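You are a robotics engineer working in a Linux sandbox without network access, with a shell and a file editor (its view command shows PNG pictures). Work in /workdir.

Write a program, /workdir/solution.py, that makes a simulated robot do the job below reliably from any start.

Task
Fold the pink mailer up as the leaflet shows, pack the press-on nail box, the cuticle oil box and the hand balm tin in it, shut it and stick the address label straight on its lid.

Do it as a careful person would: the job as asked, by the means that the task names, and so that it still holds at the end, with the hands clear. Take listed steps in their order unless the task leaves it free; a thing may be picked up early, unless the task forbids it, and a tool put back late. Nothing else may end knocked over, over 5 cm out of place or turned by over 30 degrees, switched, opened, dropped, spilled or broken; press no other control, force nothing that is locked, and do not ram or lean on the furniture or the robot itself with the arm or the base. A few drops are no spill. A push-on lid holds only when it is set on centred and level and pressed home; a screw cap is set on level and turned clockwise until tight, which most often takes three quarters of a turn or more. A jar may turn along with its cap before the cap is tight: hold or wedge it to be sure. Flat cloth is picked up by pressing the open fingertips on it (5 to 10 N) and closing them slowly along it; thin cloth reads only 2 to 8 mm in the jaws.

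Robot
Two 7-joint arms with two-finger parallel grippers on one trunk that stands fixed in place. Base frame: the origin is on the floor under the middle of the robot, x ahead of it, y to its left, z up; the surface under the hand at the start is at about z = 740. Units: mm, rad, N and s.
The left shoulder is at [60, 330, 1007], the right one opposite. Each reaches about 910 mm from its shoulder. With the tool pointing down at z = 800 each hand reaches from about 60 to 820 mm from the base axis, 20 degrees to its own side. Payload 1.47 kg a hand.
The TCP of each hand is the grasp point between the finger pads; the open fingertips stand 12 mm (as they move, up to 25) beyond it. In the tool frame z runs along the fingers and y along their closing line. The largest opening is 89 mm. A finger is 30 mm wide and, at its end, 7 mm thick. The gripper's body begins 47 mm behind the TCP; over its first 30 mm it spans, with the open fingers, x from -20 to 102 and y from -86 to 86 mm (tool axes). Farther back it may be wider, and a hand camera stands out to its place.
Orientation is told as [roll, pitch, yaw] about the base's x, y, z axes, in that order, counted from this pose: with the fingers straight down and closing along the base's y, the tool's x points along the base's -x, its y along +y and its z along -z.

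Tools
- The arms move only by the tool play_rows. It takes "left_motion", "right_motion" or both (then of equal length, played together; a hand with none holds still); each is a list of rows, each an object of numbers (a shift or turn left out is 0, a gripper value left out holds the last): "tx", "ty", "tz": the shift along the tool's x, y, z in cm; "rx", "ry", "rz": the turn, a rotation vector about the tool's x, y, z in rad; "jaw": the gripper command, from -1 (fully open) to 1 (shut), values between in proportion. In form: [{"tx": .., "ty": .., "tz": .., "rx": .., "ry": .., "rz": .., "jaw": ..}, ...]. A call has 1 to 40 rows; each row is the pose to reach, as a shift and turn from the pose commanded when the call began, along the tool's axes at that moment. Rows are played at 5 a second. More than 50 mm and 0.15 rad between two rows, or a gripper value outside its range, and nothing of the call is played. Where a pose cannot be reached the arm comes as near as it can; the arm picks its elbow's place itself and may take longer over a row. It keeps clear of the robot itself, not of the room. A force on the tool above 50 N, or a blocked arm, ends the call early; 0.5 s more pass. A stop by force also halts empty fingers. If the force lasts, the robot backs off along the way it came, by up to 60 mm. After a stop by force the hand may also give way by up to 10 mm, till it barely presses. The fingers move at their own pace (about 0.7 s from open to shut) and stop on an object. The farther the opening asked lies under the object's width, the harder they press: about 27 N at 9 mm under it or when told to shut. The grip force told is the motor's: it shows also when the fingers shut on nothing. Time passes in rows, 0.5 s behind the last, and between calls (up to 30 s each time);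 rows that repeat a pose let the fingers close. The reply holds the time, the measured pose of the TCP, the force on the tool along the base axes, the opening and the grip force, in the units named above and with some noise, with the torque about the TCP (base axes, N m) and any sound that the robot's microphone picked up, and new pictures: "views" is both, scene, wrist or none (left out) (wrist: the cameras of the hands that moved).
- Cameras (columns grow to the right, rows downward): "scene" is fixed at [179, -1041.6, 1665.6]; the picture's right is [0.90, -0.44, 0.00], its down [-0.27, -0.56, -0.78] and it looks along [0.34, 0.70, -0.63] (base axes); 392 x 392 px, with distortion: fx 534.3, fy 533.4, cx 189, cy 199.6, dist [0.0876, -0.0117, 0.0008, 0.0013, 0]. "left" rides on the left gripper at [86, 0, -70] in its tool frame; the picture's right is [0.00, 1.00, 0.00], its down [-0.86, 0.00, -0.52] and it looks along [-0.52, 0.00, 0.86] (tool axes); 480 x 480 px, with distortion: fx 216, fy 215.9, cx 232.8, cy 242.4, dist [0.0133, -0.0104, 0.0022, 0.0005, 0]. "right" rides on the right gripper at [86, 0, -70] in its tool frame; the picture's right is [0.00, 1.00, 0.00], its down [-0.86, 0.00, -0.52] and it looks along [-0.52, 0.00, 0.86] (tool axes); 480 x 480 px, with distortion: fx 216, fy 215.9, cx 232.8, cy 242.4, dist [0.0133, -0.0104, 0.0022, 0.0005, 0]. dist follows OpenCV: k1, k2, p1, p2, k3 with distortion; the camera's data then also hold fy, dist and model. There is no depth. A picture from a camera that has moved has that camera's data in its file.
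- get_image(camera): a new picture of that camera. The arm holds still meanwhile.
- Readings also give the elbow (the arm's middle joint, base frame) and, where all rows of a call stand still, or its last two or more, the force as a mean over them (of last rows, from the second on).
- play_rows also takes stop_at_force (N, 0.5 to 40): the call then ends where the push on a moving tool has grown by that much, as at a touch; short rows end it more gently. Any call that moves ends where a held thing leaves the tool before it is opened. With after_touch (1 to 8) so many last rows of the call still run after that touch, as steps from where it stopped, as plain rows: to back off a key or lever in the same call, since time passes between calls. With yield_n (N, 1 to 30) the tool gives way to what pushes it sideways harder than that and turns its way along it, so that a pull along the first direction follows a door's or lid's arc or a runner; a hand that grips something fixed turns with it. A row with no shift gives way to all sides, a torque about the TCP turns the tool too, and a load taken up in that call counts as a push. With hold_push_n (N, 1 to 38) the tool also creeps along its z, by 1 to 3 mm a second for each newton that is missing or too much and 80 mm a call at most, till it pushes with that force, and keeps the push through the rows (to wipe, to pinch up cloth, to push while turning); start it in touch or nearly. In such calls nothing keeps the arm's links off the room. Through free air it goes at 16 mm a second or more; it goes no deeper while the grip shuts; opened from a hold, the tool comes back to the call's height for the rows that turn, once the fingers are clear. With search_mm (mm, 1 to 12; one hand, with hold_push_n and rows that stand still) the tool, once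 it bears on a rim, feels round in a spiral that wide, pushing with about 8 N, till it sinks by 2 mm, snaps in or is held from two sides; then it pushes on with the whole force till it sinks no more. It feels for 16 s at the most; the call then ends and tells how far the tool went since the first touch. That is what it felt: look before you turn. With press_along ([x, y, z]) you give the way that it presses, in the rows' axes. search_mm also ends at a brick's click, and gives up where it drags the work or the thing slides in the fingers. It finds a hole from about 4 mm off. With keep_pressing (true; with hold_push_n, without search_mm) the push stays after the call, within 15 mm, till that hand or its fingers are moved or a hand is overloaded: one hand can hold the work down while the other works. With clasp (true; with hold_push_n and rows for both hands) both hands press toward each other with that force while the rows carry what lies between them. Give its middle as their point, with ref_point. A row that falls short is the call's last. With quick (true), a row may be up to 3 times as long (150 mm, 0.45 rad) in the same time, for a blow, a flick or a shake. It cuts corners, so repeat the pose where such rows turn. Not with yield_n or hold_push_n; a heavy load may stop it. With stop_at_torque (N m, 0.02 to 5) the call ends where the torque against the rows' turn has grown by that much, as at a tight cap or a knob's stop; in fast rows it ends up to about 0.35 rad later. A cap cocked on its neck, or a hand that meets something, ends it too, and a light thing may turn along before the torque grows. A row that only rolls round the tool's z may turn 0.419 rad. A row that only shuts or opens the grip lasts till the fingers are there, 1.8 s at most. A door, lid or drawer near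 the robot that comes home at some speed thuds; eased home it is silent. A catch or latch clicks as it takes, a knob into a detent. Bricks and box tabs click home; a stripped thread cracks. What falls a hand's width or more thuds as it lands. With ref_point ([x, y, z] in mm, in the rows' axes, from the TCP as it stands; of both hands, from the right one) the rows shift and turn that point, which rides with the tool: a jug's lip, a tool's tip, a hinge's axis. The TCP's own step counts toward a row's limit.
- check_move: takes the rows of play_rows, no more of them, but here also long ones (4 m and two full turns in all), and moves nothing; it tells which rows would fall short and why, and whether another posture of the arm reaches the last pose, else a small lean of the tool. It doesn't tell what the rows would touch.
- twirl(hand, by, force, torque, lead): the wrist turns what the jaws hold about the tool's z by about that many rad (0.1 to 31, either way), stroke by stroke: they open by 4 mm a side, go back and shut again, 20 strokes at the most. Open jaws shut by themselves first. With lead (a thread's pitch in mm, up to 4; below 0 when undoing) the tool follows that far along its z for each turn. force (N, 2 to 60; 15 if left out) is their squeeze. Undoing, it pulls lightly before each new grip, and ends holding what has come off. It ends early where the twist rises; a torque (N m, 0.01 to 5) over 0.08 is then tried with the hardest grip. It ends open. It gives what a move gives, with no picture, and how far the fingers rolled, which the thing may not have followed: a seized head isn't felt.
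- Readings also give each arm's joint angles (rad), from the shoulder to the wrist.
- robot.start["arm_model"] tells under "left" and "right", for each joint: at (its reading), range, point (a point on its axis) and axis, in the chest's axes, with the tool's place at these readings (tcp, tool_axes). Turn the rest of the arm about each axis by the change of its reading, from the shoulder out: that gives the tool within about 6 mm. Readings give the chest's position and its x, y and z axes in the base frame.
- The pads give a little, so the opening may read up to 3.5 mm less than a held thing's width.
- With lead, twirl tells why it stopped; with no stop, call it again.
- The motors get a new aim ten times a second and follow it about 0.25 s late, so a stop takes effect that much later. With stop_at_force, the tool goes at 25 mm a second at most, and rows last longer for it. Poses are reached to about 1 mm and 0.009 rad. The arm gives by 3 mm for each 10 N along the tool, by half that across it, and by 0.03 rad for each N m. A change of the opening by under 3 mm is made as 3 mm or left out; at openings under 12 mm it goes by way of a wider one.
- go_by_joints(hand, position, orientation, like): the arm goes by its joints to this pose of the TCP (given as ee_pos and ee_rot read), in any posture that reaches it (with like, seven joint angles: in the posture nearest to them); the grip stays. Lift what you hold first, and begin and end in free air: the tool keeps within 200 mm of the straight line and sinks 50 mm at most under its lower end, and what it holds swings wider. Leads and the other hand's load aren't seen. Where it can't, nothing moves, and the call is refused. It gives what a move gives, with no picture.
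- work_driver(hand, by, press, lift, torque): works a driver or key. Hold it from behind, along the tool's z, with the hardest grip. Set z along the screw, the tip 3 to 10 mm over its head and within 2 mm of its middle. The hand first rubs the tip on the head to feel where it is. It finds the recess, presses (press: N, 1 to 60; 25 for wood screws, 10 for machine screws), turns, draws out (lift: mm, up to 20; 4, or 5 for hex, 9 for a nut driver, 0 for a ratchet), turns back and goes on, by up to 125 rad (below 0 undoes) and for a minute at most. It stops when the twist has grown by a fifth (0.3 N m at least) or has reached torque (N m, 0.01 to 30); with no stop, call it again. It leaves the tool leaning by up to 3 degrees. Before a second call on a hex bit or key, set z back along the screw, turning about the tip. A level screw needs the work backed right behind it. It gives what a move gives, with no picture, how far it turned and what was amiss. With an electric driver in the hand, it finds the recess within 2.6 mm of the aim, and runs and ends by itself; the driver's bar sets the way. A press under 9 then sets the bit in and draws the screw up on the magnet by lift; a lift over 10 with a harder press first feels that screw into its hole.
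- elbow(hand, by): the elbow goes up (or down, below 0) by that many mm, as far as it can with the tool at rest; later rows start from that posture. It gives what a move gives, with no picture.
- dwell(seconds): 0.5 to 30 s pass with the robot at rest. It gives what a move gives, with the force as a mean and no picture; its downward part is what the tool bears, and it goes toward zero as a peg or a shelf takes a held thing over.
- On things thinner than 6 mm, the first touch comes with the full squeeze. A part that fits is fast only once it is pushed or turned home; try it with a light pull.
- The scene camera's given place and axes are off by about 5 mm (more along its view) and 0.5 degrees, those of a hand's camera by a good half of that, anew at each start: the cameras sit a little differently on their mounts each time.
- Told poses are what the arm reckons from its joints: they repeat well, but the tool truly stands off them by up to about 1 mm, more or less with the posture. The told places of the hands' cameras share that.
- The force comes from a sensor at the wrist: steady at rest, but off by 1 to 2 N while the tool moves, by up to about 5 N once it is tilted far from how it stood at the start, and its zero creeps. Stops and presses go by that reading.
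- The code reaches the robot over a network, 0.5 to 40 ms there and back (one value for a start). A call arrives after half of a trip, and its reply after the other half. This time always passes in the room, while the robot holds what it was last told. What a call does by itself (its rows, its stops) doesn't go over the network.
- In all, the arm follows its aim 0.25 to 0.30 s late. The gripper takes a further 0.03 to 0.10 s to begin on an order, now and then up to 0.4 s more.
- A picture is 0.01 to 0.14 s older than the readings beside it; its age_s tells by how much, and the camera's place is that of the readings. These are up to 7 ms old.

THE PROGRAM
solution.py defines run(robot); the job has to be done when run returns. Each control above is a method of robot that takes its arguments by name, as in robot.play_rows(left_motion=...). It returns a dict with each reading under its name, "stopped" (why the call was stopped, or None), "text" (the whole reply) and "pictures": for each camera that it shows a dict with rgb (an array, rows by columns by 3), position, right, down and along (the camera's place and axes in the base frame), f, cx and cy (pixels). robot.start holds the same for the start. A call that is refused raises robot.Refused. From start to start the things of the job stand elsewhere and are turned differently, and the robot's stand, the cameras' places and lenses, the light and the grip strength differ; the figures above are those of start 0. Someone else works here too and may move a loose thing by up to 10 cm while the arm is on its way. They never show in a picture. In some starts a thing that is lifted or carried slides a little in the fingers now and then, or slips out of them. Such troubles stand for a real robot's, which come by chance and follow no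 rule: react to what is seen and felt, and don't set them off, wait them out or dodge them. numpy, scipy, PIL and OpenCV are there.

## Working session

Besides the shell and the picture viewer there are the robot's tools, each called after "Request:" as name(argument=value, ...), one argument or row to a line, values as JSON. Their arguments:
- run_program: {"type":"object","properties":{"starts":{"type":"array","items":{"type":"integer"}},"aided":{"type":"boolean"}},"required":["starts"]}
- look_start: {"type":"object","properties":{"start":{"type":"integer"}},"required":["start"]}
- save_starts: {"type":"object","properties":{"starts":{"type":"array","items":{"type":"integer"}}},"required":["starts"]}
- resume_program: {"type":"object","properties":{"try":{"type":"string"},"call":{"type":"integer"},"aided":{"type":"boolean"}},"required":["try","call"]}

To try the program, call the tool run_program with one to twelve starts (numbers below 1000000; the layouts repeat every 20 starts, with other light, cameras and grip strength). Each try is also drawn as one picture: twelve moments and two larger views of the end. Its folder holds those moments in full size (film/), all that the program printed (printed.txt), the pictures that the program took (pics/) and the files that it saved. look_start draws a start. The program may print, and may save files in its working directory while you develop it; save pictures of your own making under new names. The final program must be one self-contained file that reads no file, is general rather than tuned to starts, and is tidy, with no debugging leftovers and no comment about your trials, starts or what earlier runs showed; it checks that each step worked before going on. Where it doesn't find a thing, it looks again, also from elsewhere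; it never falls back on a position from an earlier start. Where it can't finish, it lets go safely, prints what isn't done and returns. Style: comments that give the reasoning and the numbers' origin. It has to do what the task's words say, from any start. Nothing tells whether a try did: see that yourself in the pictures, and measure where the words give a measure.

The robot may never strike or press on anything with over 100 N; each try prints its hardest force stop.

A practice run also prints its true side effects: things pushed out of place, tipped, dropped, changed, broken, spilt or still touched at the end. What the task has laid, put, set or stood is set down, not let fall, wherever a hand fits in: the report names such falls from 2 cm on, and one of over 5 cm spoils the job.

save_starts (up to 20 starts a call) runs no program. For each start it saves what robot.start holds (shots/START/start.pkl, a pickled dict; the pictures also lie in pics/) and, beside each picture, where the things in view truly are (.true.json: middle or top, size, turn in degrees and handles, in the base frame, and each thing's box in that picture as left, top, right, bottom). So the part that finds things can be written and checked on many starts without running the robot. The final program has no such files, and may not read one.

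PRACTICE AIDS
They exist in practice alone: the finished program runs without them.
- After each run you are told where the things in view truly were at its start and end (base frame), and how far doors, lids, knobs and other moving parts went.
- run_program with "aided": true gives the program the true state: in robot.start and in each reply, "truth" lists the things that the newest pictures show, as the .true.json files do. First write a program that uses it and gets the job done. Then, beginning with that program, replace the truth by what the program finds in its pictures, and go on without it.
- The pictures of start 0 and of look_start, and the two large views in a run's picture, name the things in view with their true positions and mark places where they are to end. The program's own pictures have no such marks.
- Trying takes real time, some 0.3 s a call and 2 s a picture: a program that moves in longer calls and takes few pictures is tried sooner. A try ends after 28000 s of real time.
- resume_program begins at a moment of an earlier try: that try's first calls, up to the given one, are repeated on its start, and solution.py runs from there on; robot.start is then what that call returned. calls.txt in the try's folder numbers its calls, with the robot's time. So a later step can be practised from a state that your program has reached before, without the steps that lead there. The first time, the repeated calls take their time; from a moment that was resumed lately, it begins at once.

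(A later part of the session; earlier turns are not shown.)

Request:
run_program(
  starts=[21,23,33,36,39,30],
  aided=true,
)

```text
start 21: the program ran to its end; ended at 316 s after 187 calls; force stops 0; side effects: none; picture: runs/067_start21/film.png
truly, at the start (base frame, mm): pink mailer middle [591.0, -167.0, 741.0], turned -109.0 degrees; press-on nail box middle [573.0, 176.0, 748.0], turned 54.0 degrees; pink mailer inside top [595.0, -168.0, 743.0], turned -109.0 degrees; cuticle oil box middle [668.0, 158.0, 750.0], turned -67.0 degrees; hand balm tin middle [765.0, 102.0, 749.0], turned -95.0 degrees; address label middle [614.0, -435.0, 815.0], turned -96.0 degrees; pink mailer right front ear middle [469.0, -252.0, 741.0], turned to -0.0 degrees (shut 90.0, open 0.0); pink mailer front wall middle [508.0, -137.0, 741.0], turned to 0.0 degrees (shut 90.0, open 0.0); pink mailer right outer wall middle [549.0, -287.0, 741.0], turned to -0.0 degrees (shut 90.0, open 0.0); pink mailer right wall top middle [538.0, -318.0, 741.0], turned to 0.0 degrees (shut 90.0, open 0.0); pink mailer right inner wall middle [527.0, -349.0, 741.0], turned to 0.0 degrees (shut 90.0, open 0.0); pink mailer right back ear middle [634.0, -310.0, 741.0], turned to 0.0 degrees (shut 90.0, open 0.0); pink mailer left front ear middle [549.0, -23.0, 741.0], turned to -0.0 degrees (shut 90.0, open 0.0); pink mailer back wall middle [675.0, -196.0, 741.0], turned to -0.0 degrees (shut 90.0, open 0.0); pink mailer left outer wall middle [634.0, -46.0, 741.0], turned to -0.0 degrees (shut 90.0, open 0.0); label feeder middle [664.0, -440.0, 777.0], turned -96.0 degrees
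truly, at the end (base frame, mm): pink mailer middle [512.0, -117.0, 741.0], turned -87.0 degrees; press-on nail box middle [574.0, 178.0, 748.0], turned 54.0 degrees; pink mailer inside top [516.0, -117.0, 743.0], turned -87.0 degrees; cuticle oil box middle [668.0, 158.0, 750.0], turned -67.0 degrees; hand balm tin middle [765.0, 102.0, 749.0], turned -95.0 degrees; address label middle [614.0, -435.0, 815.0], turned -96.0 degrees; pink mailer left wall top middle [505.0, 19.0, 790.0], turned to 33.4 degrees (shut 90.0, open 0.0); pink mailer left inner wall middle [506.0, -7.0, 807.0], turned to 69.1 degrees (shut 90.0, open 0.0); pink mailer right lid wing middle [619.0, -221.0, 850.0], turned to 0.5 degrees (shut 90.0, open 0.0); pink mailer left lid wing middle [610.0, -4.0, 850.0], turned to 0.1 degrees (shut 90.0, open 0.0); pink mailer right inner wall middle [520.0, -310.0, 742.0], turned to 0.0 degrees (shut 90.0, open 0.0); label feeder middle [664.0, -440.0, 777.0], turned -96.0 degrees; pink mailer right wall top middle [519.0, -278.0, 742.0], turned to -0.0 degrees (shut 90.0, open 0.0); pink mailer right front ear middle [453.0, -218.0, 780.0], turned to 84.4 degrees (shut 90.0, open 0.0); pink mailer left outer wall middle [506.0, 0.0, 764.0], turned to 50.4 degrees (shut 90.0, open 0.0); pink mailer left front ear middle [444.0, -23.0, 780.0], turned to 84.0 degrees (shut 90.0, open 0.0)
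truly, parts that move: pink mailer right front ear turns from 90 (shut) to 0 (open) degrees: -0 at the start, -0 to 91.9 on the way, 84.4 at the end; pink mailer front wall turns from 90 (shut) to 0 (open) degrees: 0 at the start, -22 to 92.3 on the way, 40.7 at the end; pink mailer right outer wall turns from 90 (shut) to 0 (open) degrees: -0 at the start, -0 to 0.9 on the way, 0 at the end; pink mailer right wall top turns from 90 (shut) to 0 (open) degrees: 0 at the start, 0 to 0 on the way, -0 at the end; pink mailer right inner wall turns from 90 (shut) to 0 (open) degrees: 0 at the start, 0 to 0 on the way, 0 at the end; pink mailer right back ear turns from 90 (shut) to 0 (open) degrees: 0 at the start, 0 to 92 on the way, 82.4 at the end; pink mailer left front ear turns from 90 (shut) to 0 (open) degrees: -0 at the start, -0 to 89.7 on the way, 84 at the end; pink mailer back wall turns from 90 (shut) to 0 (open) degrees: -0 at the start, -0.6 to 137.6 on the way, 65 at the end
TROUBLE in 5 call 135
Could not roll the left side wall: the left wall did not lock.
TROUBLE in 3 call 157
Could not fold the left ears in: the front wall could not be gripped.
TROUBLE in 3 call 170
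Could not fold the left ears in: the front wall does not stand up.
TROUBLE in 3 call 181
Could not fold the left ears in: the front wall does not stand up.
Not done: fold the left ears in, fold the right ears in, roll the left side wall, roll the right side wall, set the tray in place, pack the goods, fold the lid's flaps, shut the lid, lay the label on, press the label down.
END

start 23: the program ran to its end; ended at 302 s after 182 calls; force stops 1, the hardest at 54 N; side effects: none; picture: runs/067_start23/film.png
truly, at the start (base frame, mm): pink mailer middle [553.0, 10.0, 741.0], turned -81.0 degrees; press-on nail box middle [516.0, 360.0, 748.0], turned -118.0 degrees; pink mailer inside top [557.0, 11.0, 743.0], turned -81.0 degrees; cuticle oil box middle [615.0, 373.0, 750.0], turned -75.0 degrees; hand balm tin middle [713.0, 283.0, 749.0], turned -83.0 degrees; address label middle [553.0, -314.0, 815.0], turned -61.0 degrees; pink mailer right front ear middle [486.0, -123.0, 741.0], turned to -0.0 degrees (shut 90.0, open 0.0); pink mailer front wall middle [466.0, -3.0, 741.0], turned to 0.0 degrees (shut 90.0, open 0.0); pink mailer right outer wall middle [573.0, -116.0, 741.0], turned to -0.0 degrees (shut 90.0, open 0.0); pink mailer right wall top middle [578.0, -148.0, 741.0], turned to 0.0 degrees (shut 90.0, open 0.0); pink mailer right inner wall middle [583.0, -180.0, 741.0], turned to 0.0 degrees (shut 90.0, open 0.0); pink mailer left front ear middle [448.0, 116.0, 741.0], turned to -0.0 degrees (shut 90.0, open 0.0); pink mailer right back ear middle [658.0, -96.0, 741.0], turned to 0.0 degrees (shut 90.0, open 0.0); pink mailer back wall middle [640.0, 24.0, 741.0], turned to -0.0 degrees (shut 90.0, open 0.0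); pink mailer left outer wall middle [533.0, 137.0, 741.0], turned to -0.0 degrees (shut 90.0, open 0.0); label feeder middle [598.0, -290.0, 777.0], turned -61.0 degrees
truly, at the end (base frame, mm): pink mailer middle [460.0, -26.0, 741.0], turned -91.0 degrees; press-on nail box middle [516.0, 360.0, 748.0], turned -118.0 degrees; pink mailer inside top [464.0, -26.0, 743.0], turned -91.0 degrees; cuticle oil box middle [615.0, 373.0, 750.0], turned -75.0 degrees; hand balm tin middle [713.0, 283.0, 749.0], turned -83.0 degrees; address label middle [553.0, -314.0, 815.0], turned -61.0 degrees; pink mailer left wall top middle [464.0, 110.0, 791.0], turned to 35.1 degrees (shut 90.0, open 0.0); pink mailer left inner wall middle [463.0, 84.0, 807.0], turned to 67.3 degrees (shut 90.0, open 0.0); pink mailer left lid wing middle [566.0, 80.0, 850.0], turned to 0.1 degrees (shut 90.0, open 0.0); pink mailer right lid wing middle [561.0, -137.0, 850.0], turned to 0.0 degrees (shut 90.0, open 0.0); pink mailer right inner wall middle [456.0, -219.0, 742.0], turned to 0.0 degrees (shut 90.0, open 0.0); label feeder middle [598.0, -290.0, 777.0], turned -61.0 degrees; pink mailer right wall top middle [457.0, -187.0, 742.0], turned to -0.0 degrees (shut 90.0, open 0.0); pink mailer left outer wall middle [463.0, 91.0, 765.0], turned to 51.0 degrees (shut 90.0, open 0.0); pink mailer left front ear middle [400.0, 73.0, 780.0], turned to 84.8 degrees (shut 90.0, open 0.0); pink mailer right front ear middle [395.0, -122.0, 780.0], turned to 83.2 degrees (shut 90.0, open 0.0)
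truly, parts that move: pink mailer right front ear turns from 90 (shut) to 0 (open) degrees: -0 at the start, -0 to 91.4 on the way, 83.2 at the end; pink mailer front wall turns from 90 (shut) to 0 (open) degrees: 0 at the start, -16.9 to 92.9 on the way, 41.1 at the end; pink mailer right outer wall turns from 90 (shut) to 0 (open) degrees: -0 at the start, -0 to 0.9 on the way, 0 at the end; pink mailer right wall top turns from 90 (shut) to 0 (open) degrees: 0 at the start, 0 to 0 on the way, -0 at the end; pink mailer right inner wall turns from 90 (shut) to 0 (open) degrees: 0 at the start, 0 to 0 on the way, 0 at the end; pink mailer left front ear turns from 90 (shut) to 0 (open) degrees: -0 at the start, -0 to 90 on the way, 84.8 at the end; pink mailer right back ear turns from 90 (shut) to 0 (open) degrees: 0 at the start, 0 to 91.2 on the way, 81.6 at the end; pink mailer back wall turns from 90 (shut) to 0 (open) degrees: -0 at the start, -0.1 to 114.4 on the way, 65.5 at the end
TROUBLE in 5 call 130
Could not roll the left side wall: a move was stopped: stopped in row 34 (left hand): the force on the tool passed its limit at 54 N (the readings are from after the stop); the commanded pose is now the measured one.
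TROUBLE in 3 call 152
Could not fold the left ears in: the front wall could not be gripped.
TROUBLE in 3 call 165
Could not fold the left ears in: the front wall does not stand up.
TROUBLE in 3 call 176
Could not fold the left ears in: the front wall does not stand up.
Not done: fold the left ears in, fold the right ears in, roll the left side wall, roll the right side wall, set the tray in place, pack the goods, fold the lid's flaps, shut the lid, lay the label on, press the label down.
END

start 33: the program ran to its end; ended at 311 s after 189 calls; force stops 0; side effects: none; picture: runs/067_start33/film.png
truly, at the start (base frame, mm): pink mailer middle [567.0, 63.0, 741.0], turned -85.0 degrees; press-on nail box middle [496.0, 374.0, 748.0], turned 151.0 degrees; pink mailer inside top [571.0, 63.0, 743.0], turned -85.0 degrees; cuticle oil box middle [612.0, 409.0, 750.0], turned -74.0 degrees; hand balm tin middle [716.0, 350.0, 749.0], turned -83.0 degrees; address label middle [544.0, -252.0, 815.0], turned -71.0 degrees; pink mailer right front ear middle [491.0, -66.0, 741.0], turned to -0.0 degrees (shut 90.0, open 0.0); pink mailer front wall middle [479.0, 55.0, 741.0], turned to 0.0 degrees (shut 90.0, open 0.0); pink mailer right outer wall middle [578.0, -65.0, 741.0], turned to -0.0 degrees (shut 90.0, open 0.0); pink mailer right wall top middle [581.0, -97.0, 741.0], turned to 0.0 degrees (shut 90.0, open 0.0); pink mailer right inner wall middle [584.0, -130.0, 741.0], turned to 0.0 degrees (shut 90.0, open 0.0); label feeder middle [592.0, -236.0, 777.0], turned -71.0 degrees; pink mailer left inner wall middle [550.0, 255.0, 741.0], turned to 0.0 degrees (shut 90.0, open 0.0); pink mailer right back ear middle [664.0,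 -50.0, 741.0], turned to 0.0 degrees (shut 90.0, open 0.0); pink mailer left wall top middle [552.0, 223.0, 741.0], turned to 0.0 degrees (shut 90.0, open 0.0); pink mailer left front ear middle [469.0, 176.0, 741.0], turned to -0.0 degrees (shut 90.0, open 0.0)
truly, at the end (base frame, mm): pink mailer middle [462.0, 41.0, 741.0], turned -90.0 degrees; press-on nail box middle [496.0, 374.0, 748.0], turned 151.0 degrees; pink mailer inside top [466.0, 41.0, 743.0], turned -90.0 degrees; cuticle oil box middle [612.0, 409.0, 750.0], turned -74.0 degrees; hand balm tin middle [716.0, 350.0, 749.0], turned -83.0 degrees; address label middle [544.0, -252.0, 815.0], turned -71.0 degrees; pink mailer left wall top middle [463.0, 178.0, 790.0], turned to 40.7 degrees (shut 90.0, open 0.0); pink mailer left inner wall middle [463.0, 152.0, 807.0], turned to 61.5 degrees (shut 90.0, open 0.0); pink mailer right lid wing middle [564.0, -68.0, 851.0], turned to 0.3 degrees (shut 90.0, open 0.0); pink mailer left lid wing middle [566.0, 150.0, 851.0], turned to 0.2 degrees (shut 90.0, open 0.0); label feeder middle [592.0, -236.0, 777.0], turned -71.0 degrees; pink mailer right inner wall middle [461.0, -152.0, 742.0], turned to 0.0 degrees (shut 90.0, open 0.0); pink mailer right wall top middle [462.0, -119.0, 742.0], turned to -0.0 degrees (shut 90.0, open 0.0); pink mailer left outer wall middle [463.0, 159.0, 764.0], turned to 49.8 degrees (shut 90.0, open 0.0); pink mailer left front ear middle [400.0, 140.0, 780.0], turned to 83.0 degrees (shut 90.0, open 0.0); pink mailer right front ear middle [399.0, -56.0, 780.0], turned to 83.8 degrees (shut 90.0, open 0.0)
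truly, parts that move: pink mailer right front ear turns from 90 (shut) to 0 (open) degrees: -0 at the start, -0 to 91.5 on the way, 83.8 at the end; pink mailer front wall turns from 90 (shut) to 0 (open) degrees: 0 at the start, -17.9 to 92.7 on the way, 41.3 at the end; pink mailer right outer wall turns from 90 (shut) to 0 (open) degrees: -0 at the start, -0 to 0.9 on the way, 0 at the end; pink mailer right wall top turns from 90 (shut) to 0 (open) degrees: 0 at the start, 0 to 0 on the way, -0 at the end; pink mailer right inner wall turns from 90 (shut) to 0 (open) degrees: 0 at the start, 0 to 0 on the way, 0 at the end; pink mailer left inner wall turns from 90 (shut) to 0 (open) degrees: 0 at the start, 0 to 110.7 on the way, 61.5 at the end; pink mailer right back ear turns from 90 (shut) to 0 (open) degrees: 0 at the start, -0.2 to 91.3 on the way, 83 at the end; pink mailer left wall top turns from 90 (shut) to 0 (open) degrees: 0 at the start, 0 to 93.1 on the way, 40.7 at the end
TROUBLE in 5 call 137
Could not roll the left side wall: the left wall did not lock.
TROUBLE in 3 call 159
Could not fold the left ears in: the front wall could not be gripped.
TROUBLE in 3 call 172
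Could not fold the left ears in: the front wall does not stand up.
TROUBLE in 3 call 183
Could not fold the left ears in: the front wall does not stand up.
Not done: fold the left ears in, fold the right ears in, roll the left side wall, roll the right side wall, set the tray in place, pack the goods, fold the lid's flaps, shut the lid, lay the label on, press the label down.
END

start 36: the program ran to its end; ended at 212 s after 125 calls; force stops 0; side effects: none; picture: runs/067_start36/film.png
truly, at the start (base frame, mm): pink mailer middle [496.0, 41.0, 741.0], turned -95.0 degrees; press-on nail box middle [462.0, 344.0, 748.0], turned 173.0 degrees; pink mailer inside top [500.0, 40.0, 743.0], turned -95.0 degrees; cuticle oil box middle [575.0, 414.0, 750.0], turned -143.0 degrees; hand balm tin middle [626.0, 315.0, 749.0], turned -91.0 degrees; address label middle [517.0, -253.0, 815.0], turned -77.0 degrees; pink mailer right outer wall middle [483.0, -87.0, 741.0], turned to -0.0 degrees (shut 90.0, open 0.0); pink mailer right front ear middle [397.0, -71.0, 741.0], turned to -0.0 degrees (shut 90.0, open 0.0); pink mailer right wall top middle [480.0, -119.0, 741.0], turned to 0.0 degrees (shut 90.0, open 0.0); pink mailer front wall middle [408.0, 49.0, 741.0], turned to 0.0 degrees (shut 90.0, open 0.0); pink mailer right inner wall middle [477.0, -151.0, 741.0], turned to 0.0 degrees (shut 90.0, open 0.0); pink mailer right back ear middle [571.0, -88.0, 741.0], turned to 0.0 degrees (shut 90.0, open 0.0); pink mailer back wall middle [584.0, 32.0, 741.0], turned to -0.0 degrees (shut 90.0, open 0.0); label feeder middle [567.0, -242.0, 777.0], turned -77.0 degrees; pink mailer right lid wing middle [661.0, -84.0, 741.0], turned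 to 0.0 degrees (shut 90.0, open 0.0); pink mailer left outer wall middle [508.0, 168.0, 741.0], turned to -0.0 degrees (shut 90.0, open 0.0)
truly, at the end (base frame, mm): pink mailer middle [406.0, -52.0, 774.0], turned -86.0 degrees; press-on nail box middle [462.0, 344.0, 748.0], turned 173.0 degrees; pink mailer inside top [410.0, -52.0, 773.0], turned -86.0 degrees; cuticle oil box middle [575.0, 414.0, 750.0], turned -143.0 degrees; hand balm tin middle [626.0, 315.0, 749.0], turned -91.0 degrees; address label middle [520.0, -255.0, 815.0], turned -79.0 degrees; pink mailer left front ear middle [335.0, 65.0, 830.0], turned to 1.2 degrees (shut 90.0, open 0.0); pink mailer left inner wall middle [394.0, 141.0, 774.0], turned to -0.1 degrees (shut 90.0, open 0.0); pink mailer left wall top middle [396.0, 109.0, 774.0], turned to -0.2 degrees (shut 90.0, open 0.0); pink mailer right front ear middle [349.0, -177.0, 830.0], turned to -1.2 degrees (shut 90.0, open 0.0); pink mailer right inner wall middle [418.0, -245.0, 774.0], turned to -0.8 degrees (shut 90.0, open 0.0); pink mailer left outer wall middle [398.0, 76.0, 774.0], turned to 0.5 degrees (shut 90.0, open 0.0); pink mailer right wall top middle [416.0, -212.0, 774.0], turned to -0.7 degrees (shut 90.0, open 0.0); pink mailer right outer wall middle [414.0, -180.0, 774.0], turned to 0.8 degrees (shut 90.0, open 0.0); pink mailer left back ear middle [476.0, 74.0, 742.0], turned to -0.0 degrees (shut 90.0, open 0.0); pink mailer front wall middle [342.0, -56.0, 831.0], turned to 26.9 degrees (shut 90.0, open 0.0)
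truly, parts that move: pink mailer right outer wall turns from 90 (shut) to 0 (open) degrees: -0 at the start, -0.1 to 9.8 on the way, 0.8 at the end; pink mailer right front ear turns from 90 (shut) to 0 (open) degrees: -0 at the start, -11.6 to -0 on the way, -1.2 at the end; pink mailer right wall top turns from 90 (shut) to 0 (open) degrees: 0 at the start, -0.7 to 1.1 on the way, -0.7 at the end; pink mailer front wall turns from 90 (shut) to 0 (open) degrees: 0 at the start, -27 to 97.8 on the way, 26.9 at the end; pink mailer right inner wall turns from 90 (shut) to 0 (open) degrees: 0 at the start, -0.8 to 1.2 on the way, -0.8 at the end; pink mailer right back ear turns from 90 (shut) to 0 (open) degrees: 0 at the start, -0.2 to 9.2 on the way, 1.4 at the end; pink mailer back wall turns from 90 (shut) to 0 (open) degrees: -0 at the start, -0.1 to 136.5 on the way, 32.2 at the end; pink mailer right lid wing turns from 90 (shut) to 0 (open) degrees: 0 at the start, -4.1 to 1.3 on the way, -1.3 at the end
TROUBLE in 2 call 54
Could not raise the back wall: the front wall slipped out of the fingers.
TROUBLE in 2 call 84
Could not raise the back wall: the front wall slipped out of the fingers.
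TROUBLE in 2 call 115
Could not raise the back wall: the front wall slipped out of the fingers.
Not done: raise the back wall, fold the left ears in, fold the right ears in, roll the left side wall, roll the right side wall, set the tray in place, pack the goods, fold the lid's flaps, shut the lid, lay the label on, press the label down.
END

start 39: the program ran to its end; ended at 281 s after 151 calls; force stops 0; side effects: nail mailer right side is still touched; nail mailer right inner is still touched; picture: runs/067_start39/film.png
truly, at the start (base frame, mm): pink mailer middle [507.0, -167.0, 741.0], turned -57.0 degrees; press-on nail box middle [450.0, 178.0, 748.0], turned 115.0 degrees; pink mailer inside top [510.0, -165.0, 743.0], turned -57.0 degrees; cuticle oil box middle [555.0, 235.0, 750.0], turned 9.0 degrees; hand balm tin middle [639.0, 122.0, 749.0], turned -96.0 degrees; address label middle [482.0, -437.0, 815.0], turned -100.0 degrees; label feeder middle [533.0, -446.0, 777.0], turned -100.0 degrees; pink mailer right inner wall middle [612.0, -329.0, 741.0], turned to 0.0 degrees (shut 90.0, open 0.0); pink mailer right front ear middle [500.0, -316.0, 741.0], turned to -0.0 degrees (shut 90.0, open 0.0); pink mailer right wall top middle [595.0, -302.0, 741.0], turned to 0.0 degrees (shut 90.0, open 0.0); pink mailer right outer wall middle [577.0, -275.0, 741.0], turned to -0.0 degrees (shut 90.0, open 0.0); pink mailer right back ear middle [646.0, -221.0, 741.0], turned to 0.0 degrees (shut 90.0, open 0.0); pink mailer front wall middle [433.0, -216.0, 741.0], turned to 0.0 degrees (shut 90.0, open 0.0); pink mailer back wall middle [581.0, -119.0, 741.0], turned to -0.0 degrees (shut 90.0, open 0.0); pink mailer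 right lid wing middle [714.0, -162.0, 741.0], turned to 0.0 degrees (shut 90.0, open 0.0); pink mailer left inner wall middle [401.0, -6.0, 741.0], turned to 0.0 degrees (shut 90.0, open 0.0)
truly, at the end (base frame, mm): pink mailer middle [452.0, 15.0, 742.0], turned -91.0 degrees; press-on nail box middle [450.0, 198.0, 748.0], turned 109.0 degrees; pink mailer inside top [456.0, 15.0, 743.0], turned -91.0 degrees; cuticle oil box middle [555.0, 235.0, 750.0], turned 9.0 degrees; hand balm tin middle [639.0, 122.0, 749.0], turned -96.0 degrees; address label middle [482.0, -437.0, 815.0], turned -100.0 degrees; pink mailer right inner wall middle [451.0, -77.0, 772.0], turned to 93.1 degrees (shut 90.0, open 0.0); pink mailer right outer wall middle [451.0, -83.0, 771.0], turned to 89.7 degrees (shut 90.0, open 0.0); pink mailer right front ear middle [418.0, -79.0, 770.0], turned to 89.5 degrees (shut 90.0, open 0.0); pink mailer right wall top middle [451.0, -80.0, 801.0], turned to 87.4 degrees (shut 90.0, open 0.0); pink mailer right back ear middle [485.0, -80.0, 770.0], turned to 89.5 degrees (shut 90.0, open 0.0); pink mailer left wall top middle [453.0, 110.0, 801.0], turned to 86.1 degrees (shut 90.0, open 0.0); pink mailer left lid wing middle [510.0, 123.0, 859.0], turned to 0.1 degrees (shut 90.0, open 0.0); pink mailer left inner wall middle [453.0, 107.0, 772.0], turned to 93.2 degrees (shut 90.0, open 0.0); pink mailer left outer wall middle [453.0, 114.0, 771.0], turned to 89.5 degrees (shut 90.0, open 0.0); pink mailer left front ear middle [421.0, 111.0, 770.0], turned to 89.5 degrees (shut 90.0, open 0.0)
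truly, parts that move: pink mailer right inner wall turns from 90 (shut) to 0 (open) degrees: 0 at the start, 0 to 110.8 on the way, 93.1 at the end; pink mailer right front ear turns from 90 (shut) to 0 (open) degrees: -0 at the start, -0 to 90.9 on the way, 89.5 at the end; pink mailer right wall top turns from 90 (shut) to 0 (open) degrees: 0 at the start, 0 to 99.2 on the way, 87.4 at the end; pink mailer right outer wall turns from 90 (shut) to 0 (open) degrees: -0 at the start, -0 to 90.4 on the way, 89.7 at the end; pink mailer right back ear turns from 90 (shut) to 0 (open) degrees: 0 at the start, 0 to 90.9 on the way, 89.5 at the end; pink mailer front wall turns from 90 (shut) to 0 (open) degrees: 0 at the start, -17.3 to 92.8 on the way, 90.4 at the end; pink mailer back wall turns from 90 (shut) to 0 (open) degrees: -0 at the start, -0.2 to 115.2 on the way, 87.9 at the end; pink mailer right lid wing turns from 90 (shut) to 0 (open) degrees: 0 at the start, 0 to 0.4 on the way, 0.4 at the end
ENOUGH

start 30: the program ran to its end; ended at 312 s after 190 calls; force stops 0; side effects: none; picture: runs/067_start30/film.png
truly, at the start (base frame, mm): pink mailer middle [592.0, -117.0, 741.0], turned -112.0 degrees; press-on nail box middle [588.0, 176.0, 748.0], turned -103.0 degrees; pink mailer inside top [596.0, -119.0, 743.0], turned -112.0 degrees; cuticle oil box middle [664.0, 184.0, 750.0], turned -82.0 degrees; hand balm tin middle [737.0, 144.0, 749.0], turned -86.0 degrees; address label middle [656.0, -427.0, 815.0], turned -103.0 degrees; pink mailer right front ear middle [466.0, -197.0, 741.0], turned to -0.0 degrees (shut 90.0, open 0.0); pink mailer right wall top middle [532.0, -266.0, 741.0], turned to 0.0 degrees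 (shut 90.0, open 0.0); pink mailer right inner wall middle [520.0, -296.0, 741.0], turned to 0.0 degrees (shut 90.0, open 0.0); pink mailer right outer wall middle [544.0, -236.0, 741.0], turned to -0.0 degrees (shut 90.0, open 0.0); pink mailer front wall middle [510.0, -84.0, 741.0], turned to 0.0 degrees (shut 90.0, open 0.0); pink mailer right back ear middle [627.0, -262.0, 741.0], turned to 0.0 degrees (shut 90.0, open 0.0); pink mailer left front ear middle [557.0, 28.0, 741.0], turned to -0.0 degrees (shut 90.0, open 0.0); pink mailer back wall middle [674.0, -150.0, 741.0], turned to -0.0 degrees (shut 90.0, open 0.0); pink mailer left inner wall middle [664.0, 62.0, 741.0], turned to 0.0 degrees (shut 90.0, open 0.0); pink mailer left wall top middle [652.0, 32.0, 741.0], turned to 0.0 degrees (shut 90.0, open 0.0)
truly, at the end (base frame, mm): pink mailer middle [509.0, -108.0, 741.0], turned -90.0 degrees; press-on nail box middle [588.0, 176.0, 748.0], turned -103.0 degrees; pink mailer inside top [513.0, -108.0, 743.0], turned -90.0 degrees; cuticle oil box middle [664.0, 184.0, 750.0], turned -82.0 degrees; hand balm tin middle [737.0, 144.0, 749.0], turned -86.0 degrees; address label middle [656.0, -427.0, 815.0], turned -103.0 degrees; pink mailer left wall top middle [511.0, 33.0, 787.0], turned to 37.3 degrees (shut 90.0, open 0.0); pink mailer left inner wall middle [510.0, 9.0, 806.0], turned to 64.9 degrees (shut 90.0, open 0.0); pink mailer right lid wing middle [611.0, -217.0, 851.0], turned to 0.3 degrees (shut 90.0, open 0.0); pink mailer left lid wing middle [613.0, 0.0, 851.0], turned to 0.2 degrees (shut 90.0, open 0.0); pink mailer right inner wall middle [508.0, -301.0, 742.0], turned to 0.0 degrees (shut 90.0, open 0.0); pink mailer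 right wall top middle [508.0, -268.0, 742.0], turned to -0.0 degrees (shut 90.0, open 0.0); pink mailer right front ear middle [445.0, -205.0, 780.0], turned to 82.9 degrees (shut 90.0, open 0.0); pink mailer left outer wall middle [510.0, 12.0, 762.0], turned to 44.7 degrees (shut 90.0, open 0.0); pink mailer left front ear middle [447.0, -9.0, 780.0], turned to 83.1 degrees (shut 90.0, open 0.0); pink mailer right back ear middle [556.0, -207.0, 778.0], turned to 81.7 degrees (shut 90.0, open 0.0)
truly, parts that move: pink mailer right front ear turns from 90 (shut) to 0 (open) degrees: -0 at the start, -0 to 92.3 on the way, 82.9 at the end; pink mailer right wall top turns from 90 (shut) to 0 (open) degrees: 0 at the start, 0 to 0 on the way, -0 at the end; pink mailer right inner wall turns from 90 (shut) to 0 (open) degrees: 0 at the start, 0 to 0 on the way, 0 at the end; pink mailer right outer wall turns from 90 (shut) to 0 (open) degrees: -0 at the start, -0 to 0.9 on the way, 0 at the end; pink mailer front wall turns from 90 (shut) to 0 (open) degrees: 0 at the start, -17.7 to 92.8 on the way, 40.4 at the end; pink mailer right back ear turns from 90 (shut) to 0 (open) degrees: 0 at the start, 0 to 92.4 on the way, 81.7 at the end; pink mailer left front ear turns from 90 (shut) to 0 (open) degrees: -0 at the start, -0 to 89.8 on the way, 83.1 at the end; pink mailer back wall turns from 90 (shut) to 0 (open) degrees: -0 at the start, -0.8 to 137.7 on the way, 65.8 at the end
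TROUBLE in 5 call 138
Could not roll the left side wall: the left wall did not lock.
TROUBLE in 3 call 160
Could not fold the left ears in: the front wall could not be gripped.
TROUBLE in 3 call 173
Could not fold the left ears in: the front wall does not stand up.
TROUBLE in 3 call 184
Could not fold the left ears in: the front wall does not stand up.
Not done: fold the left ears in, fold the right ears in, roll the left side wall, roll the right side wall, set the tray in place, pack the goods, fold the lid's flaps, shut the lid, lay the label on, press the label down.
END
```

```bash
cd /workdir && ls && ls src && wc -l src/*.py
```

```text
cam.py
crop.py
dev.py
dry.py
dry.sh
drysum.py
dv.py
edges.json
edges.py
geo.py
jm.py
kin.py
lc.py
lg.sh
lib0.py
m_exp.py
m_exp_full.py
m_fw.py
m_label_exp.py
m_survey.py
mk.py
mont.py
ov.py
pics
pr.sh
runs
shots
side2d.py
solution.py
src
start0
truth.py
v
x_cal.py
zoom.py
a_base.py
b_vision.py
c_models.py
d_bench.py
e_fold.py
f_pack.py
g_shut.py
h_label.py
y_main.py
z_dev.py
  284 src/a_base.py
  210 src/b_vision.py
   93 src/c_models.py
  158 src/d_bench.py
  347 src/e_fold.py
  142 src/f_pack.py
  148 src/g_shut.py
  125 src/h_label.py
   39 src/y_main.py
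   79 src/z_dev.py
 1625 total
```

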